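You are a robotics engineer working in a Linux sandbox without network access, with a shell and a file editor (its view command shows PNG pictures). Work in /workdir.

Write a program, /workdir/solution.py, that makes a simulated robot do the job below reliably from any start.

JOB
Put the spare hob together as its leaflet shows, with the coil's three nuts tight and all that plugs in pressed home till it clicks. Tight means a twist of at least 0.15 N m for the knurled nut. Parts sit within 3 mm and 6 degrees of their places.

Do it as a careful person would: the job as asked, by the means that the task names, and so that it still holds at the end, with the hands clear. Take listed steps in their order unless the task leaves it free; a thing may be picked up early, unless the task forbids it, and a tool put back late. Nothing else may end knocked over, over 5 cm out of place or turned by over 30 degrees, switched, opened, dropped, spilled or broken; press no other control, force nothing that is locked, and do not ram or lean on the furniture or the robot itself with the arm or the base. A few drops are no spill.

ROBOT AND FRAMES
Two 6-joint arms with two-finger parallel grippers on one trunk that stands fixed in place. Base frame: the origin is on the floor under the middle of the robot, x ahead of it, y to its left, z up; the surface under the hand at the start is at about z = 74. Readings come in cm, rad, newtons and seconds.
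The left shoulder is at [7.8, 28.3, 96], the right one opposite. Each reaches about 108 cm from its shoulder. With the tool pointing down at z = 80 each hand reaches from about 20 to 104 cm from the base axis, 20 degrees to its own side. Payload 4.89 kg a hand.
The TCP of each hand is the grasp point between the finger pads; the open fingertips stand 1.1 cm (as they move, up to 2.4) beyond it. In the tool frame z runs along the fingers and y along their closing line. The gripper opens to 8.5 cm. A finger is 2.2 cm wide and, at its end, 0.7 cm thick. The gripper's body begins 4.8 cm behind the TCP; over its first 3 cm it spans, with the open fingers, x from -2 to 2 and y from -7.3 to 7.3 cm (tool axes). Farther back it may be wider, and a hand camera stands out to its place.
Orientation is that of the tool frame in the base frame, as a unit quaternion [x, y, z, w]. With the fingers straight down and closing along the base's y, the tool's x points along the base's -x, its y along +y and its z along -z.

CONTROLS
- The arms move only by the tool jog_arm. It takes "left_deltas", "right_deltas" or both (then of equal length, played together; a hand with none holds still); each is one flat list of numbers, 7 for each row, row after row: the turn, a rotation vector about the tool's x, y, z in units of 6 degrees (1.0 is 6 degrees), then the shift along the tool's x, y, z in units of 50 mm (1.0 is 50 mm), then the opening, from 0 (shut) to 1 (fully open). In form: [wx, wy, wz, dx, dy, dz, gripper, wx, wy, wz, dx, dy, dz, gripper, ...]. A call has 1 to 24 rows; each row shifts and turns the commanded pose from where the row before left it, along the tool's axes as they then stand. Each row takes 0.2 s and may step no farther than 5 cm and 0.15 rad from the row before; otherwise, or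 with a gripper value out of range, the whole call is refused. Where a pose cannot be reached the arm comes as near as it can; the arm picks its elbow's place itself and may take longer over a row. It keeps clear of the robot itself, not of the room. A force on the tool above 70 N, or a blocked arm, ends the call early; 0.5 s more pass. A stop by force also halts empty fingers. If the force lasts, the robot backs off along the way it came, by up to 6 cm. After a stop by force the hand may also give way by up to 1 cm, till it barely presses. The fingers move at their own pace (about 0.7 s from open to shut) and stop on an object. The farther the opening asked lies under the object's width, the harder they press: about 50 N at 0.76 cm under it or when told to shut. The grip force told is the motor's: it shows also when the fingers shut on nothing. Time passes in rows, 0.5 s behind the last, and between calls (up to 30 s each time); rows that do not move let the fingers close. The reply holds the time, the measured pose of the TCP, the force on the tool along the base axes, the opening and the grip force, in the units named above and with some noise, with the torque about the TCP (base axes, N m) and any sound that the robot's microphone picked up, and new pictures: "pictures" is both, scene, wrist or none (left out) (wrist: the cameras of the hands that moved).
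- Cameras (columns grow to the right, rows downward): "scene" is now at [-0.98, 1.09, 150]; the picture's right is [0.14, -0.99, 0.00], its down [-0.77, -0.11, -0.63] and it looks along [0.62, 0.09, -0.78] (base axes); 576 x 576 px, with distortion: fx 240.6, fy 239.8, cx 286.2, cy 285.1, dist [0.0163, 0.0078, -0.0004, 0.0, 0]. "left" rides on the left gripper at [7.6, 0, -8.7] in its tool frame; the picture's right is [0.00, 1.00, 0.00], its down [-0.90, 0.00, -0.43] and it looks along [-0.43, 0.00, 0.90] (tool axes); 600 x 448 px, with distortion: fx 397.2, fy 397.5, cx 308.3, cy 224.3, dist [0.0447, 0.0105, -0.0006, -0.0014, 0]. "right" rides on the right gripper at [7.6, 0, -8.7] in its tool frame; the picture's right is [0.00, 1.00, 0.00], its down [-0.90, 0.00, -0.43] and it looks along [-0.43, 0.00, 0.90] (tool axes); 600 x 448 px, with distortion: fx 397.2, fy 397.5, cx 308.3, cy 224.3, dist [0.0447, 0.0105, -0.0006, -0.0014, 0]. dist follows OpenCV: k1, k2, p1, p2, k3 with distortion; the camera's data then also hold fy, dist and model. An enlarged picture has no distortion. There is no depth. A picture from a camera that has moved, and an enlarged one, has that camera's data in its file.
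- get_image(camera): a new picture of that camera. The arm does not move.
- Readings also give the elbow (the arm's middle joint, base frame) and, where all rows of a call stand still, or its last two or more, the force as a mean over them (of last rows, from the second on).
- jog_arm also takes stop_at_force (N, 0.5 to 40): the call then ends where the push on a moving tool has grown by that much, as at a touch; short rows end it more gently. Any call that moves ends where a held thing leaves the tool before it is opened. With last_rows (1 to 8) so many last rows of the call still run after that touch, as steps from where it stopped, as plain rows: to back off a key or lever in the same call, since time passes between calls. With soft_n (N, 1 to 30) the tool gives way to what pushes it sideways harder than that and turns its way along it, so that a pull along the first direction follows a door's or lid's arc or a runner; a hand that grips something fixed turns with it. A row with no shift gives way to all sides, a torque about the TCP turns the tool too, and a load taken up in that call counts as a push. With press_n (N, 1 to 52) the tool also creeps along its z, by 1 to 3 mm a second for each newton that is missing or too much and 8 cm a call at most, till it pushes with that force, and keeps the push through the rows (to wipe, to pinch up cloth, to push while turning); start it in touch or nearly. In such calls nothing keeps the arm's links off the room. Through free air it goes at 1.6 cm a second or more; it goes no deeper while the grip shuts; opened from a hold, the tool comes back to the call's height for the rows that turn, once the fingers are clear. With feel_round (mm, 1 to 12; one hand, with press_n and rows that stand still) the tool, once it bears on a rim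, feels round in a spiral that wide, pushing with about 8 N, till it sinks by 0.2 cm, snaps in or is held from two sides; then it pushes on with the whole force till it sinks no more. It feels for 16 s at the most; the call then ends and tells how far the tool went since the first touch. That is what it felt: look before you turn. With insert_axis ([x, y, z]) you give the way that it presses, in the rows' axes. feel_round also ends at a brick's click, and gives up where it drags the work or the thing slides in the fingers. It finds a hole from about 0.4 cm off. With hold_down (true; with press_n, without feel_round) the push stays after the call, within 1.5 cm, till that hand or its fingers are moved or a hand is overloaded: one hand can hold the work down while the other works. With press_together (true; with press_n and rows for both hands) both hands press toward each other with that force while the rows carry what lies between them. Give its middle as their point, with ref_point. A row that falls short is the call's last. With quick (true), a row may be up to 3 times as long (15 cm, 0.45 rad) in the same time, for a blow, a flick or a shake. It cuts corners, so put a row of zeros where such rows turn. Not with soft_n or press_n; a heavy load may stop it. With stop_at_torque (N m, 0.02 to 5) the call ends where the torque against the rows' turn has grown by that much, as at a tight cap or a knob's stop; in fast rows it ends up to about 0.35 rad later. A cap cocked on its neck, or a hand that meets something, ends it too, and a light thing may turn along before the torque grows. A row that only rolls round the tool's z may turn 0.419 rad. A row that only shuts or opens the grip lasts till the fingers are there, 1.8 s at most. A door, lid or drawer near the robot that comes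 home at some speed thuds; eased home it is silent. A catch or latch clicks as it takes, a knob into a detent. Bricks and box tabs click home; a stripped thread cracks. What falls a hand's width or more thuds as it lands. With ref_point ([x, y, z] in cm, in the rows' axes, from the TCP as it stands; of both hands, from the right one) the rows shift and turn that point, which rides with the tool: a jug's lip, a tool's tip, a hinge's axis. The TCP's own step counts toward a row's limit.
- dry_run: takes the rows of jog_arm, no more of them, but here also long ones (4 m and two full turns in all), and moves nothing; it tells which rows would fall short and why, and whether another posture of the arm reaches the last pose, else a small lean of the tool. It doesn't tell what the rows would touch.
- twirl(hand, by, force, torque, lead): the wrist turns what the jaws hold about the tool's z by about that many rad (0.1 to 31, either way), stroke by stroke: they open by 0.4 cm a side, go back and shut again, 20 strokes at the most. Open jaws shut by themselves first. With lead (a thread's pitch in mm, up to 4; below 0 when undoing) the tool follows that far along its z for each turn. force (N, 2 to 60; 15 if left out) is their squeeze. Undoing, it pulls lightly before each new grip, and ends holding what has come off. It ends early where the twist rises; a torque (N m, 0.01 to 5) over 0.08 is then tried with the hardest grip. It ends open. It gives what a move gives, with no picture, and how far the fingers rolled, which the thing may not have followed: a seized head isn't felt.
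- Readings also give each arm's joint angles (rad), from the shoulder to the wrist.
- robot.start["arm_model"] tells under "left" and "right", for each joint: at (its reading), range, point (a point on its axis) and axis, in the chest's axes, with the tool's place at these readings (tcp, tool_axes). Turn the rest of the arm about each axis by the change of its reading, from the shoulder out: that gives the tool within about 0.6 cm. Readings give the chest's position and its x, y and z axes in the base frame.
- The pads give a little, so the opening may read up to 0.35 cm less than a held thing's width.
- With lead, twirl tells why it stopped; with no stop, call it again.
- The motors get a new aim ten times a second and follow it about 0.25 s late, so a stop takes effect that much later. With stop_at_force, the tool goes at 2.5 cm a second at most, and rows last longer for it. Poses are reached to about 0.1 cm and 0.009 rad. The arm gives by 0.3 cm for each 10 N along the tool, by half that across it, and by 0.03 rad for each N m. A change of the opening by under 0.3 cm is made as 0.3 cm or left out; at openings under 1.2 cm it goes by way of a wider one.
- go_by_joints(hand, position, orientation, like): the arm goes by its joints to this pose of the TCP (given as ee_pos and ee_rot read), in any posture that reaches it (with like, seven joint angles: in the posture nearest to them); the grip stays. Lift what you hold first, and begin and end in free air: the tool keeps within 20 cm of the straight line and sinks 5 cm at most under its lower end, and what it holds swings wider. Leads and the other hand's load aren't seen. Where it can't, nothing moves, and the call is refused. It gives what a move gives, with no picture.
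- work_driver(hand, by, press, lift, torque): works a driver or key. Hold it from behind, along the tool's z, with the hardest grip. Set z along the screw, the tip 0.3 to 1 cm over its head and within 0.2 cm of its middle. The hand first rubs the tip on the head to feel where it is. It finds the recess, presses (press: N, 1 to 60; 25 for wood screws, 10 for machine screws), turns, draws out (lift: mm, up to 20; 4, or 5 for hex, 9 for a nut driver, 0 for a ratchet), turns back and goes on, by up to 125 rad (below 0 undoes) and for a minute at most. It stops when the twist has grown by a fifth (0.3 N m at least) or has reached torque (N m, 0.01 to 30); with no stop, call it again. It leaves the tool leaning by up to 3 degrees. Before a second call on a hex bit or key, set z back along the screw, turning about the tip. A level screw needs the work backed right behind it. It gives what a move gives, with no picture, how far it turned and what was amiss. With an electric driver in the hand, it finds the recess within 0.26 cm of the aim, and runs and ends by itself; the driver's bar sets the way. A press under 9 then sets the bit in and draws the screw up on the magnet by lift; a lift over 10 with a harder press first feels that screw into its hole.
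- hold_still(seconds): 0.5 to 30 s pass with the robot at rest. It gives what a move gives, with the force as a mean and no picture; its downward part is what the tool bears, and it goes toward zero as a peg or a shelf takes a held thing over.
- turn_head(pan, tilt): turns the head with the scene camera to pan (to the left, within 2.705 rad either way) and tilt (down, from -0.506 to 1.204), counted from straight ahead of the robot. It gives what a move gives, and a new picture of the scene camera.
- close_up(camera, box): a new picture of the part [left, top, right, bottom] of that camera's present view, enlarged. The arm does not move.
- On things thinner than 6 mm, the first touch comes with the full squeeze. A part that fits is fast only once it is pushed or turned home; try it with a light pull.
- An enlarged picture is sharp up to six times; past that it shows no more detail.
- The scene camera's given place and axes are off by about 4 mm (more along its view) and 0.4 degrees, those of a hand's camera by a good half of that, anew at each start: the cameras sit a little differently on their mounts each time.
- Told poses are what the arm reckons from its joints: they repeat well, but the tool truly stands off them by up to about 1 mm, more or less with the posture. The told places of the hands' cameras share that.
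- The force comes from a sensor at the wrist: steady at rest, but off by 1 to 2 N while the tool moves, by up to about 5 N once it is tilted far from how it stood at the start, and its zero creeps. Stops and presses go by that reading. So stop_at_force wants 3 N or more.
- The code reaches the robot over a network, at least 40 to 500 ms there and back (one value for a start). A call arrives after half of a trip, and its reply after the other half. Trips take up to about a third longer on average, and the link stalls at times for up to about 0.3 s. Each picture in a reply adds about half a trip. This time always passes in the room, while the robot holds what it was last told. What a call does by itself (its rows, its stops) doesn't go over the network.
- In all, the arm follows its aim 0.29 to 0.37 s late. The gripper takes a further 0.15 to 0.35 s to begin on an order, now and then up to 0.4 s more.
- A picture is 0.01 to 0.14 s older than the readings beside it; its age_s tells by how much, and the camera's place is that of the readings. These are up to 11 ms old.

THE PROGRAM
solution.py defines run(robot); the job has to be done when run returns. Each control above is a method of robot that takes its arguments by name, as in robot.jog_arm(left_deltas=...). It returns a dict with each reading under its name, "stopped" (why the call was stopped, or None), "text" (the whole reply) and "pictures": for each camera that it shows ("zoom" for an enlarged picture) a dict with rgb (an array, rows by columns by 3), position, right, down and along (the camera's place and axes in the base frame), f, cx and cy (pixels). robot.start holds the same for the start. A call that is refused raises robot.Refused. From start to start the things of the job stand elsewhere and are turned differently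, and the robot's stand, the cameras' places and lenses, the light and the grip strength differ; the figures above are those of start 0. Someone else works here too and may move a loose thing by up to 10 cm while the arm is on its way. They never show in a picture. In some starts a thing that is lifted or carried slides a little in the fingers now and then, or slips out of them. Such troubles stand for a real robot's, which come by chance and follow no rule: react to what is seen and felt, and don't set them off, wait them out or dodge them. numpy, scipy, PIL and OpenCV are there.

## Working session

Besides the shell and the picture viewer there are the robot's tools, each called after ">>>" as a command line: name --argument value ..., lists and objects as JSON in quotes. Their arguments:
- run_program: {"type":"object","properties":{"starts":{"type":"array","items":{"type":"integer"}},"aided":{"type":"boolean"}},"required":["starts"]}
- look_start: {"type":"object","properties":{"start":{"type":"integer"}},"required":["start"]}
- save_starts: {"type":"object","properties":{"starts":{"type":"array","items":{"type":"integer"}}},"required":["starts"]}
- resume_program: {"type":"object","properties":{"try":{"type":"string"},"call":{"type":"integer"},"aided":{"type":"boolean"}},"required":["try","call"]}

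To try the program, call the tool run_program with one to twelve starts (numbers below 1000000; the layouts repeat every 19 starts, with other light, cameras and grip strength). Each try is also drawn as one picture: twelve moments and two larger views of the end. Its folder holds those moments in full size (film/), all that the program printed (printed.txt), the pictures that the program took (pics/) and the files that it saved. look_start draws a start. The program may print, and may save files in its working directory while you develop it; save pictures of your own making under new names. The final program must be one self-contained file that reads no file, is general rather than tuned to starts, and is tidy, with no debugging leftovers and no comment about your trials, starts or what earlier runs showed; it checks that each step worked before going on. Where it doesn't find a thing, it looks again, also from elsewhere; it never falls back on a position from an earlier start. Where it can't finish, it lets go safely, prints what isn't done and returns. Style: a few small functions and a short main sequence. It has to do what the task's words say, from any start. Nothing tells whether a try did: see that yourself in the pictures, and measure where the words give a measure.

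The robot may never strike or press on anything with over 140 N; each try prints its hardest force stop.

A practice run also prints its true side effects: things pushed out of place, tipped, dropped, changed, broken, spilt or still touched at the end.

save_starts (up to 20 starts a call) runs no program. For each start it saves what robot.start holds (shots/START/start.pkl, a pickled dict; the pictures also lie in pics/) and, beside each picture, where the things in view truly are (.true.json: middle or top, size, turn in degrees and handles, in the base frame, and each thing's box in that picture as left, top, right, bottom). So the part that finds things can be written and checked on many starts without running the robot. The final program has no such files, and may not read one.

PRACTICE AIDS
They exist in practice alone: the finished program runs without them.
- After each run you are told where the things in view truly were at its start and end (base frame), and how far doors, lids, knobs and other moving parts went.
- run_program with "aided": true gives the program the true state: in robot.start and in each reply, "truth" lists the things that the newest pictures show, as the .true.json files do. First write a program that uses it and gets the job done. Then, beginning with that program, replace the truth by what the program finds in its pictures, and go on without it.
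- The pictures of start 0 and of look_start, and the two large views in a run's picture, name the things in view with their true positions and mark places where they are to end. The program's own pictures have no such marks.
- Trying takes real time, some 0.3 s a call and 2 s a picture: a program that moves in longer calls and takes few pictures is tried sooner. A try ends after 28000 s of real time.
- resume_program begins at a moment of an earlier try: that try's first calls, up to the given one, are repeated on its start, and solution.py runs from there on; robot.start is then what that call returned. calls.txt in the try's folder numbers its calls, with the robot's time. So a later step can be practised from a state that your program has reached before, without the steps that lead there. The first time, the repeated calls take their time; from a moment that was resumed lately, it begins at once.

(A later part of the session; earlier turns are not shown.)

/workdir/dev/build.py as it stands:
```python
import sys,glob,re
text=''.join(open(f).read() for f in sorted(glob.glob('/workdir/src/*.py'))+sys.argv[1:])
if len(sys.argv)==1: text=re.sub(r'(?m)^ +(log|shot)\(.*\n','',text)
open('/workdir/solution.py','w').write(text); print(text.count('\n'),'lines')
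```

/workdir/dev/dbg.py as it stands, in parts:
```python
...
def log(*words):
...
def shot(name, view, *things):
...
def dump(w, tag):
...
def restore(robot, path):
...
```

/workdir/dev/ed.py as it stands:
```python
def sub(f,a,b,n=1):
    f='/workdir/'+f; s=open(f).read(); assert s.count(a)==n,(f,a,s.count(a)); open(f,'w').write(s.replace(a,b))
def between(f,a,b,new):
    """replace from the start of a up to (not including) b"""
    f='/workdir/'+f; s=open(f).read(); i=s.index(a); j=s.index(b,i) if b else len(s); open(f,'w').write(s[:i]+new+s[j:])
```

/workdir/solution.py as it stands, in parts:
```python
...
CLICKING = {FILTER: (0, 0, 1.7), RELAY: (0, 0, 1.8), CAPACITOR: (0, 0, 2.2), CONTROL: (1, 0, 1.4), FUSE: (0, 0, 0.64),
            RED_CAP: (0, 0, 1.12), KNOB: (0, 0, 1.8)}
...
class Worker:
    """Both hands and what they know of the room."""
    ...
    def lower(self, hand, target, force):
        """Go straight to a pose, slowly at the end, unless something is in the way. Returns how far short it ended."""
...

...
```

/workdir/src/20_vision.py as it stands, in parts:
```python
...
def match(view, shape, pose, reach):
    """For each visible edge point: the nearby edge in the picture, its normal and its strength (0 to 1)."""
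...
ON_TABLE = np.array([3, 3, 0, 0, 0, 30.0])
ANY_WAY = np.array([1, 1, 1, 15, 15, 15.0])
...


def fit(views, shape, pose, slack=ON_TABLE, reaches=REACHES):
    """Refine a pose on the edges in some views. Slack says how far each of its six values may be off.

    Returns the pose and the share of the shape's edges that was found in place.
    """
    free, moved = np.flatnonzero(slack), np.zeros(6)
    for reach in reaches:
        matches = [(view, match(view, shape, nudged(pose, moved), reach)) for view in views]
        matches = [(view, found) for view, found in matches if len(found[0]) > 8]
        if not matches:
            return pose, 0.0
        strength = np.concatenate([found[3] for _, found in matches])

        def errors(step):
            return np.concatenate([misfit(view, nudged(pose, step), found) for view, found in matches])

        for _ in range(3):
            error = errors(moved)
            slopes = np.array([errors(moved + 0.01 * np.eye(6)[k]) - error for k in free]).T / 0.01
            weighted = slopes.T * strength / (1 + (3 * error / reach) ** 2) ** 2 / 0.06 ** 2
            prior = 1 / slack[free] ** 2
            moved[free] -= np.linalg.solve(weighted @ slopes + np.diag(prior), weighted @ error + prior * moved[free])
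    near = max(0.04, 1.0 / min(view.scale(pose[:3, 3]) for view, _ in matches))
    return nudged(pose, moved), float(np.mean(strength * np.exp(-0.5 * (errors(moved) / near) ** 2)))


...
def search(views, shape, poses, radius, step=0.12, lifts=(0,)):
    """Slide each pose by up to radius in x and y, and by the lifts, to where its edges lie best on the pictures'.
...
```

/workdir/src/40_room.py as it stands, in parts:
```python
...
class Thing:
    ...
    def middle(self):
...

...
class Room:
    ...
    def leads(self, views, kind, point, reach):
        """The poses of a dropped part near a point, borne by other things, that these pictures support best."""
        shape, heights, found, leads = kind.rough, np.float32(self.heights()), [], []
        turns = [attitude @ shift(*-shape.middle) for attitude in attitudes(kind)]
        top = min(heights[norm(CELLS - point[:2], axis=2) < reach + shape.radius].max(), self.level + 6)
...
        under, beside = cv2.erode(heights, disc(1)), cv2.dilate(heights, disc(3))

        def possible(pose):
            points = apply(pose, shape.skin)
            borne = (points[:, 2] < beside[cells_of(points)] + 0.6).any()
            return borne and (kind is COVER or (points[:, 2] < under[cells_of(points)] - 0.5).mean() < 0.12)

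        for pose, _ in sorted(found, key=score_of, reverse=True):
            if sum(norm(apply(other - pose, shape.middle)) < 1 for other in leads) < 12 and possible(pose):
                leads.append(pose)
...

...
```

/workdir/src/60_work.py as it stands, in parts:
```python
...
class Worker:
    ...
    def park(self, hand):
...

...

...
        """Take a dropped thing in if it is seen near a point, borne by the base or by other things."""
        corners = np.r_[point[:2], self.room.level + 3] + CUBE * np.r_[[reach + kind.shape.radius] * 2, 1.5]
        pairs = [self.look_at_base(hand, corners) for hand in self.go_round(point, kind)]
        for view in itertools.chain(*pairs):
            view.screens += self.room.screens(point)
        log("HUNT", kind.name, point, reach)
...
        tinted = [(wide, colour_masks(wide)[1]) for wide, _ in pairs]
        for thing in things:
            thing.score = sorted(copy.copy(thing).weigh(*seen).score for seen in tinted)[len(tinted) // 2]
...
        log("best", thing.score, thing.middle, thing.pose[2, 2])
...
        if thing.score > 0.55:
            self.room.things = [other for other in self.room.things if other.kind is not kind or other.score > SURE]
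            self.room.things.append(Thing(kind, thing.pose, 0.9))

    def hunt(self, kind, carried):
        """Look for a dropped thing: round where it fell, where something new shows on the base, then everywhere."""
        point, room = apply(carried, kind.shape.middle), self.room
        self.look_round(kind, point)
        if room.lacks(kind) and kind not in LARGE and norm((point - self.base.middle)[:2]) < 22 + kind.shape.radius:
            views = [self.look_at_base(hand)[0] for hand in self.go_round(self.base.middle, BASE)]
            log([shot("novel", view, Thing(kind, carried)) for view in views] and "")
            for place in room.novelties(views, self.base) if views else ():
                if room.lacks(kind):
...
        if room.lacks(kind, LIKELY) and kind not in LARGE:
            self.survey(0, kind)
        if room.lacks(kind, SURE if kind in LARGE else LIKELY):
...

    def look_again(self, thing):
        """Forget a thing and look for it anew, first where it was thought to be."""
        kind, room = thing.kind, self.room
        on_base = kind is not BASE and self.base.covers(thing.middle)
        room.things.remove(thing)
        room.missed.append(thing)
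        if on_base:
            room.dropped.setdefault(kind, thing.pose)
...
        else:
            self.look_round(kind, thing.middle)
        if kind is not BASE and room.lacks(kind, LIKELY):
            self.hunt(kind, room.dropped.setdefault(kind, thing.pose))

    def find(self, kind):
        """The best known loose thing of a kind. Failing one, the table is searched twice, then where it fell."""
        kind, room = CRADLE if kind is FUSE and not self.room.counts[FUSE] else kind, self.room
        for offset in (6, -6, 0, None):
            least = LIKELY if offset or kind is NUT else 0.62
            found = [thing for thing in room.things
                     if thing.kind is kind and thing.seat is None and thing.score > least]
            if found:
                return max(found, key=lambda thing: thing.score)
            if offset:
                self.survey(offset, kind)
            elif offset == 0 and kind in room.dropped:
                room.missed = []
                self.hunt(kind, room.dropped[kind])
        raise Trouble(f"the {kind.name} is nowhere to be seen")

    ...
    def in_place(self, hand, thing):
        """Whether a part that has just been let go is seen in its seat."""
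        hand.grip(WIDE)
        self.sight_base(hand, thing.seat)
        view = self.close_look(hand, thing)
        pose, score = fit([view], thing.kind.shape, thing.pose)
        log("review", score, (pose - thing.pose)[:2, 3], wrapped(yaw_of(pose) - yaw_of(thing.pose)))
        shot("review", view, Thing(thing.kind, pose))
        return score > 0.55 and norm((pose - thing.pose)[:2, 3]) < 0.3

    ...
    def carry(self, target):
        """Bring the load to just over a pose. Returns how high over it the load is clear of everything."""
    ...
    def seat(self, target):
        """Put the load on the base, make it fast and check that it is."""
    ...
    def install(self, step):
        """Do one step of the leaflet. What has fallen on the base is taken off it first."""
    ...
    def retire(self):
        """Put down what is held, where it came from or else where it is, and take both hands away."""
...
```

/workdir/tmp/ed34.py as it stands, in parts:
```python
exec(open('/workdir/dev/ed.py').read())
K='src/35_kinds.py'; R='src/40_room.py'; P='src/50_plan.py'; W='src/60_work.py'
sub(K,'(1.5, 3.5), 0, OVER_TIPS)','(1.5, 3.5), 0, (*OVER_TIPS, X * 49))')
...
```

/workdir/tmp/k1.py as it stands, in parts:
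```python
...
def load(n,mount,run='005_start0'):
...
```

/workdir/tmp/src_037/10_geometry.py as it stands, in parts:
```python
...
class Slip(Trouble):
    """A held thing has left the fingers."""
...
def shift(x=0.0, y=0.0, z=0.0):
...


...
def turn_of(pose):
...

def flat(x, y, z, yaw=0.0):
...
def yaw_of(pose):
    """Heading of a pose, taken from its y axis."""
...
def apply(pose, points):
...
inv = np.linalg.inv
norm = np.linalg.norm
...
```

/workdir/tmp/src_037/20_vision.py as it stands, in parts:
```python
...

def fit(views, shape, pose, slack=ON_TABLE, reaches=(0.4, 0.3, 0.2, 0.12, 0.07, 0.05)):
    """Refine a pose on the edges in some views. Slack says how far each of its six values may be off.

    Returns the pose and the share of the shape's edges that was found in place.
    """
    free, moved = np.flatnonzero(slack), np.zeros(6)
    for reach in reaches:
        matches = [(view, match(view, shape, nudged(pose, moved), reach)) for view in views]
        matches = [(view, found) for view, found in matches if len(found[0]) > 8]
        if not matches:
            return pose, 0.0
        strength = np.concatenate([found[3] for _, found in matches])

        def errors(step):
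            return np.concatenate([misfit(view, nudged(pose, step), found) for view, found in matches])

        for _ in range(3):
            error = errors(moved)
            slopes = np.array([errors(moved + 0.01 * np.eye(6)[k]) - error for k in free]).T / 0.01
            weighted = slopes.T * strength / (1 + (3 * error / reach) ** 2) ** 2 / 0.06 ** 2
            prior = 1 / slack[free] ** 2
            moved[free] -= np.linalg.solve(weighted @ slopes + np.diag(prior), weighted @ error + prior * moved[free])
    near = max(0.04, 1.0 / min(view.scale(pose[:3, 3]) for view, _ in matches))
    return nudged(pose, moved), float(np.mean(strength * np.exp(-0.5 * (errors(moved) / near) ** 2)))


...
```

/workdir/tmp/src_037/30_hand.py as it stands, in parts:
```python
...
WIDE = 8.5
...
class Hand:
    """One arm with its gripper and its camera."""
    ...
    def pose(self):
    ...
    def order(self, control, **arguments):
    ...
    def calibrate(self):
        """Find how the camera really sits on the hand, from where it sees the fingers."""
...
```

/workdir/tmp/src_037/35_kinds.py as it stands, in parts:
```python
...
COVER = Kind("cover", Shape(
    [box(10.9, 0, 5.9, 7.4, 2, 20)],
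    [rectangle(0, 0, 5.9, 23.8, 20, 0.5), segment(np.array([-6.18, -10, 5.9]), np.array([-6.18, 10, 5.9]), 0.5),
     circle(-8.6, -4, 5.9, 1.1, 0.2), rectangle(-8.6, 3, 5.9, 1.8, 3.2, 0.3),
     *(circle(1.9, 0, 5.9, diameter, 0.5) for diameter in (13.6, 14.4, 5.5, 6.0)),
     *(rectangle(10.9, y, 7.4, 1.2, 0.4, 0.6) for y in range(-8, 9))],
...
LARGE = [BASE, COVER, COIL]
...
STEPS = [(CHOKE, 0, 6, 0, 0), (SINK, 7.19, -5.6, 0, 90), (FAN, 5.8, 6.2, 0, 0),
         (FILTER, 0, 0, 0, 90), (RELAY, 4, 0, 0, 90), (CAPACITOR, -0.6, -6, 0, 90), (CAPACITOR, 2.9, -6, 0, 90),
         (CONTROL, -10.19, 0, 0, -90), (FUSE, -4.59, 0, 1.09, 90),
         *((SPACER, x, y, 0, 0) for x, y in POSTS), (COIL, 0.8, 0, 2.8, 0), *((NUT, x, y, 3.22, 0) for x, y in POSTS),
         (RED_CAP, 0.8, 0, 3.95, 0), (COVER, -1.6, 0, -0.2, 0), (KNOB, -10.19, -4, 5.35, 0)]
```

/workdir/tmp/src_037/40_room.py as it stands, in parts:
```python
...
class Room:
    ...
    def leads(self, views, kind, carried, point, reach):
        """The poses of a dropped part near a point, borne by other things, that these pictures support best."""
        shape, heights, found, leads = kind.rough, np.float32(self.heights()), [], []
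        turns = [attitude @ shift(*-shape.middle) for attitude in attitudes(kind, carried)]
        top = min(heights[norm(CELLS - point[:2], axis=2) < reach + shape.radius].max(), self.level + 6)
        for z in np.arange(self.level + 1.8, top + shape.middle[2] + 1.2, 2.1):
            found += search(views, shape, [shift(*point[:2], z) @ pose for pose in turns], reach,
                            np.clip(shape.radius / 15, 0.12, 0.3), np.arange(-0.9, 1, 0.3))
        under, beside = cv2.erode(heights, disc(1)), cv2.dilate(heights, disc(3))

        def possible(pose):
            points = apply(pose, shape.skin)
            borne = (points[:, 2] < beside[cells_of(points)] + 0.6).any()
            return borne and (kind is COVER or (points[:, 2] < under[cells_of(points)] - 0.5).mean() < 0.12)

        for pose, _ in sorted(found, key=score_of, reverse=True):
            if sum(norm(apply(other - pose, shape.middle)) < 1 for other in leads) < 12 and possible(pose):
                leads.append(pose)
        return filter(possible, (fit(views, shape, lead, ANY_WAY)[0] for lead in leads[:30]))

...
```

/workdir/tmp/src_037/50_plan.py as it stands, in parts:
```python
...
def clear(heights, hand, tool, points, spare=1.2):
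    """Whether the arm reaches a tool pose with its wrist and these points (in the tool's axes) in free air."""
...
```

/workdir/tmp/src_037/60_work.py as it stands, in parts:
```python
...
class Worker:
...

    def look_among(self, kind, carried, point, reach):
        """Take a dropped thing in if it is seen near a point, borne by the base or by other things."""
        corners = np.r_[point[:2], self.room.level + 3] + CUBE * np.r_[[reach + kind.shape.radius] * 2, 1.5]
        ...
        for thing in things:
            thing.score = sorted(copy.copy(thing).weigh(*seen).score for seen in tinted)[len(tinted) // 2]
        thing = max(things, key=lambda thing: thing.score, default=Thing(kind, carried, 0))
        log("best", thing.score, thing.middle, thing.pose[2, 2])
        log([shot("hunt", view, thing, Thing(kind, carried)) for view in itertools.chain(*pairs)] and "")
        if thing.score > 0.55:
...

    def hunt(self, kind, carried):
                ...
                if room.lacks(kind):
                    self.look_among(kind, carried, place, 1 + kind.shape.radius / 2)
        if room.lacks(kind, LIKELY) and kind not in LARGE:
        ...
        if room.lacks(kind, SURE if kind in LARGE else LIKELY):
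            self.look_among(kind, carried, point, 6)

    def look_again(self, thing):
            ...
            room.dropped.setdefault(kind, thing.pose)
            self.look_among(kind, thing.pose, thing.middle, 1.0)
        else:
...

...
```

```bash
cd /workdir && python3 - <<'EOF'
exec(open('dev/ed.py').read())
sub('src/20_vision.py','''ANY_WAY = np.array([1, 1, 1, 15, 15, 15.0])
''','''ANY_WAY = np.array([1, 1, 1, 15, 15, 15.0])
REACHES = (0.4, 0.3, 0.2, 0.12, 0.07, 0.05)
''')
sub('src/20_vision.py','reaches=(0.4, 0.3, 0.2, 0.12, 0.07, 0.05)):','reaches=REACHES):')
sub('src/40_room.py','''        for z in np.arange(self.level + 1.8, top + shape.middle[2] + 1.2, 2.1):
            found += search(views, shape, [shift(*point[:2], z) @ pose for pose in turns], reach,
                            np.clip(shape.radius / 15, 0.12, 0.3 + 0.2 * (kind is COVER)), np.arange(-0.9, 1, 0.3))
''','''        step, lifts = 0.5 if kind is COVER else np.clip(shape.radius / 15, 0.12, 0.3), np.arange(-0.9, 1, 0.3)
        for z in np.arange(self.level + max(1.8, shape.middle[2]), top + shape.middle[2] + 1.2, 2.1):
            found += search(views, shape, [shift(*point[:2], z) @ pose for pose in turns], reach, step, lifts)
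''')
sub('src/40_room.py','''        leads = [fit(views, shape, lead, ANY_WAY, (1.5, 1.0, 0.6) if kind in LARGE else (0.4,))[0] for lead in leads[:30]]
        return filter(possible, (fit(views, shape, lead, ANY_WAY)[0] for lead in leads))''','''        reaches = (1.5, 1.0, 0.6) * (kind in LARGE) + REACHES
        return filter(possible, (fit(views, shape, lead, ANY_WAY, reaches)[0] for lead in leads[:30]))''')
sub('src/60_work.py','def look_among(self, kind, carried, point, reach):','def look_among(self, kind, point, reach):')
sub('src/60_work.py','default=Thing(kind, carried, 0))','default=Thing(kind, shift(*point), 0))')
sub('src/60_work.py','shot("hunt", view, thing, Thing(kind, carried))','shot("hunt", view, thing)')
sub('src/60_work.py','self.look_among(kind, carried, place, 1','self.look_among(kind, place, 1')
sub('src/60_work.py','self.look_among(kind, carried, point, 6)','self.look_among(kind, point, 12 if kind is COVER else 6)')
sub('src/60_work.py','self.look_among(kind, thing.pose, thing.middle, 1.0)','self.look_among(kind, thing.middle, 1.0)')
EOF
python3 - <<'EOF'
import re
s=open('/workdir/src/60_work.py').read()
print(s[s.index('    def look_among'):s.index('    def find(')])
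EOF
cat > dev/e4.py <<'EOF'

# forced drops of a large part along its real way
FROM = ('035_start54', 17)
SHARES = (0.55, 0.7, 0.85, 0.4)
def run(robot):
    t0 = _time.time()
    w = restore(robot, f'/workdir/runs/{FROM[0]}/state_{FROM[1]}.pkl')
    kind = STEPS[FROM[1]][0]; shares = list(SHARES); home = [None]; real = w.set_on
    def set_on(seat):
        if not shares or w.load.thing.kind is not kind: return real(seat)
        hand = w.load.hand
        if home[0] is None: home[0] = w.load.thing.pose.copy()
        else:
            try: w.carry(home[0])
            except Slip: raise
            except Trouble as e: log('TEST could not go home', e); shares.clear(); return real(seat)
        share = shares.pop(0); jog = hand.jog
        def bad(poses, **o):
            del hand.jog
            way = np.r_[0, np.cumsum([norm((a - b)[:2, 3]) for a, b in zip(poses, poses[1:])])]
            k = max(1, int(np.searchsorted(way, share * way[-1])) - 2)
            steps = [inv(a) @ b for a, b in zip([hand.pose] + poses, poses)][:k + 4]
            rows = np.array([[*turn_of(s) / 6, *s[:3, 3] / 5, (hand.opening if i < k else 4.5) / WIDE] for i, s in enumerate(steps)])
            cut = max(0, len(rows) - 24)
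            for part in (rows[:cut], rows[cut:]):
                if len(part): hand.order('jog_arm', pictures='none', **{f'{hand.side}_deltas': part.ravel().tolist()})
            hand.opening = 4.5
            log('TEST DROP', share, k, len(poses), 'real', round(_time.time() - t0))
            raise Slip('test drop')
        hand.jog = bad
        return real(seat)
    w.set_on = set_on
    hunt = w.hunt
    def told_hunt(kind, pose):
        c = _time.process_time(); hunt(kind, pose)
        log('TRUTH', {(t['name'], *t['centre'], t.get('yaw'), t.get('tilt')) for ts in TRUTH[-1:] for t in ts if kind.name in t['name'] or 'control' in t['name']})
        log('HUNTED', round(_time.process_time() - c), 'carried', apply(pose, kind.shape.middle), yaw_of(pose), [(*t.middle.round(1).tolist(), round(float(yaw_of(t.pose))), t.pose[2, :3].round(2).tolist(), round(float(t.score), 2)) for t in w.room.things if t.kind is kind and t.seat is None])
    w.hunt = told_hunt
    try:
        for i in range(FROM[1], LAST): w.install(STEPS[i])
        print('ALL DONE')
    except (Trouble, Stuck, robot.Refused) as e: print('GAVE UP', e); log('GAVE UP', e); dump(w, 'end')
    w.retire()
LAST = 19
EOF
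grep -H "== state 17" runs/035_*/log.txt; python3 dev/build.py dev/dbg.py dev/e4.py; python3 dev/t_big.py 1 | cut -c1-150 | grep cover
```

```text
    def look_among(self, kind, point, reach):
        """Take a dropped thing in if it is seen near a point, borne by the base or by other things."""
        corners = np.r_[point[:2], self.room.level + 3] + CUBE * np.r_[[reach + kind.shape.radius] * 2, 1.5]
        pairs = [self.look_at_base(hand, corners) for hand in self.go_round(point, kind)]
        for view in itertools.chain(*pairs):
            view.screens += self.room.screens(point)
        log("HUNT", kind.name, point, reach)
        things = self.room.spot([close for _, close in pairs], kind, point, reach) if len(pairs) > 1 else []
        tinted = [(wide, colour_masks(wide)[1]) for wide, _ in pairs]
        for thing in things:
            thing.score = sorted(copy.copy(thing).weigh(*seen).score for seen in tinted)[len(tinted) // 2]
        thing = max(things, key=lambda thing: thing.score, default=Thing(kind, shift(*point), 0))
        log("best", thing.score, thing.middle, thing.pose[2, 2])
        log([shot("hunt", view, thing) for view in itertools.chain(*pairs)] and "")
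        if thing.score > 0.55:
            self.room.things = [other for other in self.room.things if other.kind is not kind or other.score > SURE]
            self.room.things.append(Thing(kind, thing.pose, 0.9))

    def hunt(self, kind, carried):
        """Look for a dropped thing: round where it fell, where something new shows on the base, then everywhere."""
        point, room = apply(carried, kind.shape.middle), self.room
        self.look_round(kind, point)
        if room.lacks(kind) and kind not in LARGE and norm((point - self.base.middle)[:2]) < 22 + kind.shape.radius:
            views = [self.look_at_base(hand)[0] for hand in self.go_round(self.base.middle, BASE)]
            log([shot("novel", view, Thing(kind, carried)) for view in views] and "")
            for place in room.novelties(views, self.base) if views else ():
                if room.lacks(kind):
                    self.look_among(kind, place, 1 + kind.shape.radius / 2)
        if room.lacks(kind, LIKELY) and kind not in LARGE:
            self.survey(0, kind)
        if room.lacks(kind, SURE if kind in LARGE else LIKELY):
            self.look_among(kind, point, 12 if kind is COVER else 6)

    def look_again(self, thing):
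        """Forget a thing and look for it anew, first where it was thought to be."""
        kind, room = thing.kind, self.room
        on_base = kind is not BASE and self.base.covers(thing.middle)
        room.things.remove(thing)
        room.missed.append(thing)
        if on_base:
            room.dropped.setdefault(kind, thing.pose)
            self.look_among(kind, thing.middle, 1.0)
        else:
            self.look_round(kind, thing.middle)
        if kind is not BASE and room.lacks(kind, LIKELY):
            self.hunt(kind, room.dropped.setdefault(kind, thing.pose))


runs/035_start54/log.txt:== state 17 at call 649
runs/035_start55/log.txt:== state 17 at call 648
runs/035_start57/log.txt:== state 17 at call 641
runs/035_start58/log.txt:== state 17 at call 728
runs/035_start59/log.txt:== state 17 at call 743
runs/035_start60/log.txt:== state 17 at call 754
runs/035_start62/log.txt:== state 17 at call 616
1934 lines
65 cover (75.84, 28.37, 83.86) [(0.61, 75.8, 28.4, 83.9, 78, 13), (0.61, 75.8, 28.4, 83.9, 78, 13)] 9 35
021_start34 s175 cover (80.3, 15.4, 80.9, -90.0, 15) [(0.84, 80.2, 14.7, 83.8, 1, 15), (0.84, 80.2, 14.7, 83.8, 1, 15)] 15 20
021_start35 s239 cover (67.9, 15.6, 80.8, -92.0, 15) [(0.67, 68.1, 16.4, 83.7, -1, 15), (0.67, 68.1, 16.4, 83.6, -1, 15)] 14 19
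021_start56 s190 cover (94.3, 39.3, 77.7, -5.0, 0) [(0.82, 76.4, 12.2, 84.1, -1, 10), (0.82, 76.4, 12.2, 84.1, -1, 10)] 19 19
```

>>> resume_program --try "035_start54" --call 649 --aided true

```text
start 54: the program ran to its end; ended at 2005 s after 167 calls; force stops 0; side effects: none; picture: runs/039_start54/film.png
truly, at the start (base frame, cm): fan middle [92.9, -18.1, 74.7], turned 28.0 degrees; heat sink middle [60.8, -12.6, 75.2], turned 175.0 degrees; copper choke middle [66.0, -6.7, 74.7], turned 151.0 degrees; copper coil middle [77.2, -9.1, 74.9], turned -92.0 degrees; white spacer middle [89.3, -27.0, 75.4], turned 178.0 degrees; white spacer middle [64.8, -21.4, 75.4], turned -93.0 degrees; white spacer middle [68.1, -35.5, 75.4], turned -149.0 degrees; glass-topped cover middle [70.2, 37.7, 77.7], turned 178.0 degrees; black capacitor middle [51.4, 21.5, 74.8], turned 59.0 degrees; black capacitor middle [52.6, -14.9, 74.8], turned -24.0 degrees; blue relay middle [83.4, 17.8, 74.9], turned 157.0 degrees; yellow filter middle [75.4, -21.2, 74.6], turned 3.0 degrees; fuse middle [55.8, 47.8, 75.2], turned -90.0 degrees; control board middle [45.9, 5.0, 75.2], turned -14.0 degrees; knurled nut middle [60.6, -23.5, 74.7], turned 40.0 degrees; knurled nut middle [70.2, -30.8, 74.7], turned -166.0 degrees
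truly, at the end (base frame, cm): glass-topped cover middle [66.9, 13.4, 78.6], turned -90.0 degrees; black capacitor middle [71.4, 7.5, 76.2], turned -90.0 degrees; blue relay middle [72.5, 13.5, 76.1], turned 90.0 degrees; fuse middle [63.9, 13.5, 76.5], turned -90.0 degrees; control board middle [58.3, 13.5, 78.6], turned -90.0 degrees; hob knob middle [58.3, 9.5, 81.7], turned -159.0 degrees; red fibre washer middle [55.0, -45.7, 74.4], turned -90.0 degrees; red fibre washer middle [55.0, -40.2, 74.4], turned -90.0 degrees; mill drawer middle [58.2, -53.2, 75.9], turned -90.0 degrees; small thumb nut middle [61.0, -45.7, 74.7], turned -90.0 degrees; small thumb nut middle [61.0, -40.2, 74.7], turned -90.0 degrees
Trying again: test drop.
Trying again: test drop.
Trying again: test drop.
Trying again: test drop.
ALL DONE
```

```bash
cd /workdir; grep -v "^  \[s\|^$" runs/039_start54/log.txt | cut -c1-260
```

```text
MOVE left cover 2 0.60 [70.17 37.75 80.65] [66.89 13.41]
sight cover 0.80 [ 0.03 -0.03] -0.06
grip -0.01 2.00 2.00 54.50
gripped 0.80 [0.01 0.04] 0.20
TEST DROP 0.55 9 21 real 18
TROUBLE test drop [66.6  18.39 91.46]
HUNT cover [57.68 24.63 89.62] 12
spotted [(0.85, 61.7, 31.0, 83.5, 1.0), (0.85, 61.7, 31.0, 83.5, 1.0), (0.85, 61.7, 31.0, 83.5, 1.0), (0.85, 61.7, 31.0, 83.5, 1.0)]
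best 0.85 [61.67 30.96 83.46] 0.97
TRUTH {('glass-topped cover', 61.3, 30.4, 80.8, -141.0, 15), ('control board', 58.3, 13.5, 78.6, -90.0, 0)}
HUNTED 31 carried [57.68 24.63 89.62] -34.69 [(61.7, 31.0, 83.5, -51, [0.07, -0.25, 0.97], 0.9)]
MOVE left cover 2 0.60 [61.67 30.96 83.46] [66.89 13.41]
sight cover 0.80 [ 0.05 -0.01] -0.01
grip 0.02 2.00 2.00 43.10
gripped 0.86 [ 0.01 -0.01] -0.05
TEST DROP 0.70 13 23 real 124
TROUBLE test drop [65.69 16.17 92.32]
HUNT cover [55.54 20.17 90.5 ] 12
spotted [(0.87, 55.8, 22.8, 82.9, 1.0), (0.87, 55.8, 22.8, 82.9, 1.0), (0.87, 55.8, 22.8, 82.9, 1.0), (0.87, 55.8, 22.8, 82.9, 1.0)]
best 0.87 [55.76 22.8  82.9 ] 0.98
TRUTH {('glass-topped cover', 56.3, 22.5, 80.1, -119.0, 12), ('control board', 58.3, 13.5, 78.6, -90.0, 0)}
HUNTED 31 carried [55.54 20.17 90.5 ] -20.22 [(55.8, 22.8, 82.9, -29, [0.21, -0.0, 0.98], 0.9)]
MOVE left cover 2 0.60 [55.76 22.8  82.9 ] [66.89 13.41]
sight cover 0.88 [ 0.01 -0.02] 0.04
grip 0.01 2.00 2.00 54.60
gripped 0.86 [-0.01  0.05] -0.07
TEST DROP 0.85 14 22 real 241
TROUBLE test drop [64.95 14.25 95.14]
HUNT cover [54.14 15.47 93.21] 12
spotted [(0.82, 55.5, 22.4, 82.9, 1.0), (0.9, 55.5, 22.5, 82.9, 1.0), (0.9, 55.5, 22.5, 82.9, 1.0), (0.9, 55.5, 22.5, 82.9, 1.0)]
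best 0.90 [55.53 22.46 82.92] 0.98
TRUTH {('control board', 58.3, 13.5, 78.6, -90.0, 0), ('glass-topped cover', 56.1, 22.2, 80.1, -111.0, 12)}
HUNTED 28 carried [54.14 15.47 93.21] -6.15 [(55.5, 22.5, 82.9, -21, [0.21, -0.0, 0.98], 0.9)]
MOVE left cover 2 0.60 [55.53 22.46 82.92] [66.89 13.41]
sight cover 0.90 [ 0.   -0.02] 0.14
grip -0.08 2.00 2.00 55.20
gripped 0.87 [ 0.03 -0.  ] 0.16
TEST DROP 0.40 7 22 real 349
TROUBLE test drop [67.26 20.13 91.58]
HUNT cover [59.73 27.99 89.86] 12
spotted [(0.38, 64.7, 28.5, 83.3, 1.0), (0.81, 62.8, 31.7, 82.5, 1.0), (0.81, 62.8, 31.7, 82.5, 1.0), (0.81, 62.8, 31.7, 82.5, 1.0)]
best 0.81 [62.8  31.68 82.54] 0.98
TRUTH {('glass-topped cover', 63.1, 31.2, 79.8, -148.0, 11), ('control board', 58.3, 13.5, 78.6, -90.0, 0)}
HUNTED 27 carried [59.73 27.99 89.86] -46.05 [(62.8, 31.7, 82.5, -58, [0.19, 0.0, 0.98], 0.9)]
MOVE left cover 2 0.60 [62.8  31.68 82.54] [66.89 13.41]
sight cover 0.81 [0.03 0.01] 0.11
grip 0.03 2.00 2.00 53.90
gripped 0.86 [ 0.04 -0.  ] 0.08
held 0.91 0.23 [-0.02 -0.05  0.11] [0.48 0.05 0.1 ]
base 0.78 [-0.02 -0.03  0.04] [-0.    0.09 -0.22]
aim [-0.01 -0.01] [ 0.13 -0.03 -0.16]
lowered -0.01 [-0.9, 3.1, -6.0] False
depth [ 0.05  0.11 -0.13] [0.26, 0.06, 0.05]
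seated False -0.13
base 0.91 [ 0.04  0.03 -0.03] [-0.02 -0.01  0.17]
review 0.88 [-0.01  0.  ] 0.01
MOVE right knob 2 0.60 [ 39.98 -24.78  74.9 ] [58.34  9.42]
sight knob 0.79 [ 0.06 -0.02] 11.55
holes knob 1.80 -0.01
grip -0.01 3.12 3.14 53.40
gripped 0.78 [0.01 0.03] 0.00
held 0.84 0.10 [0.01 0.   0.02] [0.   2.33 0.  ]
base 0.90 [ 0.14 -0.03 -0.11] [-0.07 -0.62 -0.13]
aim [0.03 0.  ] [ 0.12 -0.12 -0.28]
lowered 0.49 [0.3, -0.1, 1.7] True
pushed 12 83.69 False
pushed 24 83.69 False
   #813 jog_arm heard: snap
pushed 38 83.05 True
depth [ 0.09  0.03 -0.15] [-0.06, 0.16, 0.07]
seated True -0.15
```

```bash
cd /workdir && sed -n '/== state 18/,$p' runs/035_start59/log.txt | grep -v "^  \[s\|^$" | cut -c1-260; echo; grep -h -c "felt" runs/03[05]_*/log.txt | tr '\n' ' '; echo; for f in runs/023_*/log.txt runs/030_*/log.txt runs/035_*/log.txt; do echo -n "${f:5:11}: "; sed -n '/== state 18/,$p' $f | grep "^lowered\|^pushed\|^depth\|^felt\|^review\|TROUBLE" | awk '{ if ($1=="pushed") printf "p%s:%s ", $2, substr($4,1,1); else if ($1=="lowered") printf "low%s ", $2; else if ($1=="depth") printf "| "; else printf "%s ", $1}'; echo; done
```

```text
== state 18 at call 766
real 3272 cpu 175
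MOVE right knob 2 0.60 [ 64.73 -27.8   74.9 ] [68.3   9.33]
sight knob 0.64 [-0.08 -0.05] 15.35
holes knob 1.80 -0.00
grip -0.05 3.12 3.14 40.00
gripped 0.85 [ 0.03 -0.  ] 0.00
held 0.84 0.03 [ 0.01  0.   -0.02] [-0.   -0.13 -0.  ]
base 0.88 [0.23 0.03 0.05] [ 0.09 -0.72  0.06]
aim [-0.03 -0.  ] [-0.06  0.14 -0.05]
lowered 0.51 [-0.5, -0.1, 1.4] True
pushed 12 83.68 False
pushed 24 83.67 False
pushed 38 83.11 False
depth [ 0.18  0.03 -0.06] [0.03, -0.2, 0.01]
   #787 jog_arm the right tool went since the first touch: [0.02, -0.08, 0.02] / stopped in row 2 (right hand): it sank and bears again, or is held from two sides; the commanded pose is now the measured one
felt [ 0.16 -0.09 -0.07]
lowered -0.06 [-0.6, 1.0, 1.0] False
pushed 12 83.10 False
pushed 24 83.10 False
pushed 38 83.09 False
pushed 50 83.09 False
depth [ 0.02  0.07 -0.08] [0.08, -0.15, 0.0]
seated False -0.08
base 0.74 [ 0.06 -0.05  0.04] [-0.25 -0.57  0.12]
review 0.49 [0.2  0.06] 3.44
TROUBLE the knob does not sit right [68.6   9.22 86.93]
HUNT knob [68.38  9.3  81.35] 1.00
spotted [(0.0, 68.4, 9.3, 82.3, 1.0), (0.8, 68.4, 9.3, 82.0, 1.0), (0.79, 68.4, 9.3, 82.0, 1.0), (0.74, 68.4, 9.3, 82.0, 1.0)]
best 0.80 [68.42  9.31 81.96] 1.00
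MOVE left knob 2 0.60 [68.42  9.31 81.96] [68.38  9.3 ]
sight knob 0.77 [-0.13  0.01] 0.36
rival 0.00 1.00 1.00
holes knob 1.80 0.01
grip -0.01 3.12 3.14 40.00
gripped 0.75 [-0.05  0.01] 0.00
held 0.86 0.16 [-0.04 -0.01  0.05] [ 0.   2.4 -0. ]
base 0.88 [ 0.06 -0.02 -0.11] [-0.09 -0.52 -0.03]
aim [0.03 0.01] [-0.15  0.26  0.31]
lowered 0.59 [-2.0, -0.2, 1.1] True
pushed 12 83.81 False
pushed 24 83.80 False
   #830 jog_arm heard: snap
pushed 38 83.13 True
depth [ 0.08 -0.03 -0.09] [0.09, -0.5, -0.03]
seated True -0.09

1 1 0 0 1 0 0 0 1 1 0 1 1 0 0 0 
023_start38: low0.49 p12:F p24:F p38:T | 
023_start39: 
023_start40: low0.48 p12:F p24:T | 
023_start41: low0.55 p12:F p24:T | 
023_start42: low0.48 p12:F p24:T | 
023_start43: 
023_start44: low1.34 | felt low0.49 p12:F p24:T | 
023_start45: 
030_start46: low0.45 p12:F p24:T | 
030_start47: low1.35 | felt low0.46 p12:F p24:F p38:F p50:T | 
030_start48: 
030_start49: low0.46 p12:F p24:T | 
030_start50: low0.50 p12:F p24:T | 
030_start51: 
030_start52: low0.47 p12:F p24:T | 
030_start53: low0.47 p12:F p24:T | 
035_start54: low0.48 p12:F p24:F p38:T | 
035_start55: low0.49 p12:F p24:F p38:T | 
035_start57: low0.49 p12:F p24:F p38:T | 
035_start58: low0.49 p12:F p24:T | 
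035_start59: low0.51 p12:F p24:F p38:F | felt low-0.06 p12:F p24:F p38:F p50:F | review TROUBLE low0.59 p12:F p24:F p38:T | 
035_start60: low0.48 p12:F p24:T | 
035_start61: 
035_start62: low0.47 p12:F p24:T | 
```

```bash
cd /workdir && python3 - <<'EOF'
import glob,re,collections
low=collections.defaultdict(list); n=0
for f in sorted(glob.glob('runs/0[23]*/log.txt')):
    L=open(f).read().split('\n'); kind=None
    for i,l in enumerate(L):
        m=re.match(r'MOVE \w+ ([a-z ]+) \d',l)
        if m: kind=m[1]
        if l.startswith('lowered') and L[i+1].startswith(('pushed','   #')): low[kind].append(float(l.split()[1]))
        if l.startswith('review') and kind in ('filter','relay','capacitor','control board','control','fuse','cradle','red cap','knob'):
            print(f[5:16],kind,l,'->',[x[:40] for x in L[i+1:i+12] if x.startswith(('pushed','TROUBLE','== '))][:5])
import numpy as np
for k,v in low.items(): print(k,len(v),np.percentile(v,[10,50,90]).round(2))
EOF
```

```text
021_start35 filter review 0.68 [-0.33  0.02] -2.03 -> ['TROUBLE the filter does not sit right [6']
023_start45 filter review 0.94 [ 0.01 -0.14] 0.01 -> ['pushed 12 79.38 False', 'pushed 24 79.28 True', '== state 4 at call 318']
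026_start44 fuse review 0.80 [-0.01 -0.06] -0.25 -> ['pushed 12 79.63 False', 'pushed 24 79.60 False', 'pushed 38 79.60 False', 'pushed 50 79.58 False', 'TROUBLE the fuse does not sit right [73.']
026_start44 fuse review 0.86 [0.02 0.18] -0.23 -> ['pushed 12 79.61 False', 'pushed 24 79.59 False', 'pushed 38 79.59 False', 'pushed 50 79.55 False', 'TROUBLE the fuse does not sit right [73.']
029_start41 fuse review 0.85 [-0.01 -0.03] 0.01 -> ['pushed 12 79.51 False', 'pushed 24 79.14 True', '== state 19 at call 308']
035_start59 knob review 0.49 [0.2  0.06] 3.44 -> ['TROUBLE the knob does not sit right [68.']
relay 42 [0.32 0.66 2.32]
capacitor 59 [0.56 0.62 0.7 ]
control board 31 [0.1  0.15 0.67]
red cap 22 [0.05 0.07 0.09]
knob 25 [0.45 0.48 0.51]
filter 97 [0.15 1.85 2.32]
fuse in its cradle 42 [0.2  0.36 0.52]
spacer 3 [0.03 0.05 0.05]
coil 2 [0.08 0.26 0.43]
nut 3 [-0.04 -0.02  0.34]
cover 2 [0.06 0.07 0.08]
fuse 13 [0.07 0.3  0.61]
```

```bash
cd /workdir && python3 - <<'EOF'
exec(open('dev/ed.py').read())
sub('src/60_work.py','''        """Whether a part that has just been let go is seen in its seat."""''','''        """Whether a part that has just been let go is seen in its seat. One that plugs in may still stand proud."""''')
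sub('src/60_work.py','''        pose, score = fit([view], thing.kind.shape, thing.pose)
        log("review"''','''        heights = (0, 0.3, 0.6) if thing.kind in CLICKING else (0,)
        pose, score = max((fit([view], thing.kind.shape, shift(z=z) @ thing.pose) for z in heights), key=score_of)
        log("review"''')
EOF
sed -i "s/^FROM = .*/FROM = ('035_start59', 17)/; s/^SHARES = .*/SHARES = (0.95, 0.6, 0.8)/" dev/e4.py; python3 dev/build.py dev/dbg.py dev/e4.py; cp solution.py tmp/s_a.py; sed -i "s/^FROM = .*/FROM = ('035_start59', 18)/; s/^SHARES = .*/SHARES = ()/" solution.py; grep -n "^FROM\|^SHARES" solution.py
```

```text
1935 lines
1894:FROM = ('035_start59', 18)
1895:SHARES = ()
```

>>> resume_program --try "035_start59" --call 766 --aided true

```text
start 59: the program ran to its end; ended at 1620 s after 22 calls; force stops 0; side effects: none; picture: runs/040_start59/film.png
truly, at the start (base frame, cm): fan middle [83.9, -24.9, 74.7], turned -72.0 degrees; heat sink middle [84.5, -32.2, 75.2], turned 161.0 degrees; copper choke middle [56.1, 6.1, 74.7], turned 156.0 degrees; copper coil middle [87.9, -8.0, 74.9], turned -80.0 degrees; white spacer middle [72.5, -0.2, 75.4], turned 146.0 degrees; white spacer middle [59.7, -40.8, 75.4], turned -163.0 degrees; white spacer middle [72.5, -14.0, 75.4], turned -27.0 degrees; glass-topped cover middle [82.4, 43.1, 77.7], turned -109.0 degrees; black capacitor middle [54.8, -12.2, 74.8], turned 48.0 degrees; black capacitor middle [69.3, -8.4, 74.8], turned -21.0 degrees; blue relay middle [94.8, -24.5, 74.9], turned 57.0 degrees; yellow filter middle [64.4, -13.8, 74.6], turned -17.0 degrees; fuse middle [65.8, 47.8, 75.2], turned -90.0 degrees; control board middle [50.7, 20.1, 75.2],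 turned -81.0 degrees; knurled nut middle [63.9, -21.7, 74.7], turned 165.0 degrees; knurled nut middle [70.8, -19.6, 74.7], turned -176.0 degrees
truly, at the end (base frame, cm): copper choke middle [78.5, 19.4, 75.8], turned 88.0 degrees; copper coil middle [80.4, 13.4, 78.7], turned -90.0 degrees; white spacer middle [86.8, 13.4, 76.5], turned 157.0 degrees; glass-topped cover middle [76.9, 13.4, 78.6], turned -90.0 degrees; black capacitor middle [78.0, 7.4, 76.2], turned -90.0 degrees; fuse middle [73.9, 13.4, 76.5], turned -90.0 degrees; control board middle [68.3, 13.3, 78.6], turned -90.0 degrees; knurled nut middle [86.8, 13.4, 79.0], turned 51.0 degrees; hob knob middle [68.3, 9.3, 81.7], turned 81.0 degrees
ALL DONE
```

```bash
cd /workdir; grep -v "^  \[s\|^$" runs/040_start59/log.txt | cut -c1-200
```

```text
MOVE right knob 2 0.60 [ 64.73 -27.8   74.9 ] [68.3   9.33]
sight knob 0.66 [-0.11 -0.02] -1.39
holes knob 1.80 -0.00
grip -0.00 3.12 3.14 45.70
gripped 0.79 [ 0.05 -0.03] 0.00
held 0.83 0.03 [ 0.01 -0.   -0.02] [-0.   -0.08 -0.  ]
base 0.89 [0.22 0.01 0.04] [ 0.09 -0.69  0.02]
aim [0.02 0.04] [-0.   -0.   -0.18]
lowered 0.46 [0.1, 0.8, 1.3] True
pushed 12 83.69 False
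pushed 24 83.69 False
   #785 jog_arm heard: snap
pushed 38 83.07 True
depth [ 0.12 -0.01 -0.16] [0.07, -0.18, 0.02]
seated True -0.16
```

```bash
cd /workdir && cat >> solution.py <<'EOF'
def _thread(w, hand, kind, tool):
    log('TEST only lowered', w.lower(hand, tool, 5)); return True
Worker.thread = _thread
EOF
```

```text
(no output)
```

>>> resume_program --try "035_start59" --call 766 --aided true

```text
start 59: the program ran to its end; ended at 1642 s after 35 calls; force stops 0; side effects: none; picture: runs/041_start59/film.png
truly, at the start (base frame, cm): fan middle [83.9, -24.9, 74.7], turned -72.0 degrees; heat sink middle [84.5, -32.2, 75.2], turned 161.0 degrees; copper choke middle [56.1, 6.1, 74.7], turned 156.0 degrees; copper coil middle [87.9, -8.0, 74.9], turned -80.0 degrees; white spacer middle [72.5, -0.2, 75.4], turned 146.0 degrees; white spacer middle [59.7, -40.8, 75.4], turned -163.0 degrees; white spacer middle [72.5, -14.0, 75.4], turned -27.0 degrees; glass-topped cover middle [82.4, 43.1, 77.7], turned -109.0 degrees; black capacitor middle [54.8, -12.2, 74.8], turned 48.0 degrees; black capacitor middle [69.3, -8.4, 74.8], turned -21.0 degrees; blue relay middle [94.8, -24.5, 74.9], turned 57.0 degrees; yellow filter middle [64.4, -13.8, 74.6], turned -17.0 degrees; fuse middle [65.8, 47.8, 75.2], turned -90.0 degrees; control board middle [50.7, 20.1, 75.2], turned -81.0 degrees; knurled nut middle [63.9, -21.7, 74.7], turned 165.0 degrees; knurled nut middle [70.8, -19.6, 74.7], turned -176.0 degrees
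truly, at the end (base frame, cm): glass-topped cover middle [76.9, 13.4, 78.6], turned -90.0 degrees; hob knob middle [68.3, 9.3, 81.7], turned 94.0 degrees
ALL DONE
```

```bash
cd /workdir; grep -v "^  \[s\|^$" runs/041_start59/log.txt | cut -c1-200
```

```text
MOVE right knob 2 0.60 [ 64.73 -27.8   74.9 ] [68.3   9.33]
sight knob 0.64 [-0.09 -0.02] -9.00
holes knob 1.80 -0.00
grip -0.02 3.12 3.14 45.90
gripped 0.76 [0.02 0.02] 0.00
held 0.83 0.09 [ 0.03  0.   -0.02] [ 0.    2.22 -0.  ]
base 0.89 [0.21 0.01 0.04] [ 0.13 -0.68  0.04]
aim [ 0.05 -0.05] [-0.35  0.11 -0.02]
TEST only lowered 0.50
seated False 0.50
base 0.80 [0.09 0.07 0.05] [ 0.1  -0.59  0.05]
review 0.84 [-0.06 -0.03] -2.90
base 0.82 [ 0.06 -0.04 -0.08] [-0.12 -0.45 -0.21]
pushed 12 85.14 False
pushed 24 85.13 False
   #799 jog_arm heard: snap
pushed 38 85.00 True
```

```bash
cd /workdir && python3 dev/build.py dev/dbg.py dev/e4.py && sed -i "s/^LAST = 19/LAST = 18/; s/^SHARES = .*/SHARES = (0.98, 0.6, 0.8, 0.45, 0.9)/" solution.py && grep -n "^FROM\|^SHARES\|^LAST" solution.py
```

```text
1935 lines
1894:FROM = ('035_start59', 17)
1895:SHARES = (0.98, 0.6, 0.8, 0.45, 0.9)
1935:LAST = 18
```

>>> resume_program --try "035_start59" --call 743 --aided true

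```text
start 59: the program ran to its end; ended at 2017 s after 232 calls; force stops 0; side effects: none; picture: runs/042_start59/film.png
truly, at the start (base frame, cm): fan middle [83.9, -24.9, 74.7], turned -72.0 degrees; heat sink middle [84.5, -32.2, 75.2], turned 161.0 degrees; copper choke middle [56.1, 6.1, 74.7], turned 156.0 degrees; copper coil middle [87.9, -8.0, 74.9], turned -80.0 degrees; white spacer middle [72.5, -0.2, 75.4], turned 146.0 degrees; white spacer middle [59.7, -40.8, 75.4], turned -163.0 degrees; white spacer middle [72.5, -14.0, 75.4], turned -27.0 degrees; glass-topped cover middle [82.4, 43.1, 77.7], turned -109.0 degrees; black capacitor middle [54.8, -12.2, 74.8], turned 48.0 degrees; black capacitor middle [69.3, -8.4, 74.8], turned -21.0 degrees; blue relay middle [94.8, -24.5, 74.9], turned 57.0 degrees; yellow filter middle [64.4, -13.8, 74.6], turned -17.0 degrees; fuse middle [65.8, 47.8, 75.2], turned -90.0 degrees; control board middle [50.7, 20.1, 75.2], turned -81.0 degrees; knurled nut middle [63.9, -21.7, 74.7], turned 165.0 degrees; knurled nut middle [70.8, -19.6, 74.7], turned -176.0 degrees
truly, at the end (base frame, cm): copper choke middle [78.4, 19.4, 75.8], turned 89.0 degrees; copper coil middle [80.3, 13.4, 78.7], turned -90.0 degrees; white spacer middle [86.8, 13.5, 76.5], turned 157.0 degrees; glass-topped cover middle [76.8, 13.3, 78.6], turned -89.0 degrees; black capacitor middle [78.0, 7.4, 76.2], turned -89.0 degrees; fuse middle [73.9, 13.4, 76.5], turned -89.0 degrees; control board middle [68.3, 13.3, 78.6], turned -90.0 degrees; knurled nut middle [86.8, 13.5, 79.0], turned 51.0 degrees; hob knob middle [64.5, -27.8, 74.9], turned 86.0 degrees
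Trying again: test drop.
Trying again: test drop.
Trying again: test drop.
Trying again: test drop.
Trying again: test drop.
ALL DONE
```

```bash
cd /workdir; grep -v "^  \[s\|^$\|^spotted\|^HUNT \|^grip\|^best" runs/042_start59/log.txt | cut -c1-220
```

```text
MOVE left cover 2 0.60 [84.   40.   80.65] [76.96 13.33]
sight cover 0.87 [-0.01  0.03] 0.07
TEST DROP 0.98 18 23 real 18
TROUBLE test drop [74.75 13.21 93.49]
TRUTH {('control board', 68.3, 13.3, 78.6, -90.0, 0), ('glass-topped cover', 64.3, 16.4, 80.5, -103.0, 14)}
HUNTED 29 carried [63.86 13.21 91.72] 0.21 [(63.6, 16.5, 83.3, -13, [0.24, 0.0, 0.97], 0.9)]
MOVE left cover 2 0.60 [63.62 16.53 83.34] [76.96 13.33]
sight cover 0.91 [0.04 0.02] 0.09
TEST DROP 0.60 11 23 real 125
TROUBLE test drop [76.87 18.74 91.56]
TRUTH {('glass-topped cover', 72.8, 31.8, 79.8, -141.0, 11), ('control board', 68.3, 13.3, 78.6, -90.0, 0)}
HUNTED 32 carried [68.03 25.06 89.74] -35.10 [(72.7, 32.2, 82.6, -51, [0.18, 0.0, 0.98], 0.9)]
MOVE left cover 2 0.60 [72.71 32.18 82.62] [76.96 13.33]
sight cover 0.82 [-0.14  0.03] 0.31
TEST DROP 0.80 15 23 real 234
TROUBLE test drop [75.35 15.25 92.88]
TRUTH {('control board', 68.3, 13.3, 78.6, -90.0, 0), ('glass-topped cover', 66.5, 22.3, 80.1, -118.0, 12)}
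HUNTED 34 carried [64.68 17.43 90.99] -11.79 [(66.0, 22.6, 83.0, -28, [0.22, -0.0, 0.98], 0.9)]
MOVE left cover 2 0.60 [65.96 22.57 82.95] [76.96 13.33]
sight cover 0.89 [0.01 0.02] 0.16
TEST DROP 0.45 9 23 real 350
TROUBLE test drop [77.53 20.6  91.02]
TRUTH {('glass-topped cover', 72.1, 31.2, 79.8, -142.0, 11), ('control board', 68.3, 13.3, 78.6, -90.0, 0)}
HUNTED 30 carried [70.04 28.51 89.2 ] -46.60 [(71.9, 31.6, 82.7, -52, [0.18, -0.01, 0.98], 0.9)]
MOVE left cover 2 0.60 [71.89 31.61 82.69] [76.96 13.33]
sight cover 0.80 [-0.16 -0.01] 0.37
TEST DROP 0.90 17 23 real 450
TROUBLE test drop [74.73 13.33 93.6 ]
TRUTH {('control board', 68.3, 13.3, 78.6, -90.0, 0), ('glass-topped cover', 65.7, 19.9, 80.1, -115.0, 12)}
HUNTED 29 carried [63.84 13.33 91.7 ] 0.13 [(65.2, 20.2, 83.0, -25, [0.22, -0.0, 0.98], 0.9)]
MOVE left cover 2 0.60 [65.18 20.16 82.98] [76.96 13.33]
sight cover 0.88 [0.04 0.01] 0.07
held 0.89 0.38 [-0.05 -0.06  0.2 ] [ 0.63 -0.24  0.02]
base 0.76 [-0.08 -0.07  0.15] [-0.16  0.2   0.35]
aim [ 0.06 -0.01] [-0.19 -0.11 -0.07]
lowered 0.02 [-0.7, -1.1, -3.1] False
depth [0.04 0.05 0.01] [0.06, -0.63, -0.02]
seated False 0.01
base 0.91 [-0.01 -0.01  0.02] [-0.02 -0.2   0.18]
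review 0.91 [-0.02  0.01] -0.04
```

>>> save_starts --starts '[65]'

```text
shots/65: start.pkl, pics/000_scene.true.json, pics/000_right.true.json, pics/000_left.true.json
```

```bash
cd /workdir && cat > dev/e5.py <<'EOF'

def run(robot):
    w = restore(robot, '/workdir/runs/030_start46/state_17.pkl')
    spy = w.hands[0].robot; spy.n = 748
    spy.start = pickle.load(open('/workdir/shots/65/start.pkl', 'rb'))
    w.hands = [Hand(spy, 'left', 1), Hand(spy, 'right', -1)]
    for h in w.hands: h.reply = robot.start
    log('hand', w.hands[0].pose[:3, 3], yaw_of(w.hands[0].pose), 'base', w.base.pose[:2, 3], yaw_of(w.base.pose))
    for h in w.hands: w.park(h); h.calibrate()
    w.room.things = [t for t in w.room.things if t.kind is not COVER]
    carried = flat(71.6, 26.5, 82, 45); w.room.dropped[COVER] = carried
    try:
        w.hunt(COVER, carried)
        for i in (17, 18): w.install(STEPS[i])
        print('ALL DONE')
    except (Trouble, Stuck, robot.Refused) as e: print('GAVE UP', e); log('GAVE UP', e); dump(w, 'end')
    w.retire()
EOF
python3 dev/build.py dev/dbg.py dev/e5.py; ls shots/65
```

```text
1908 lines
pics
start.pkl
```

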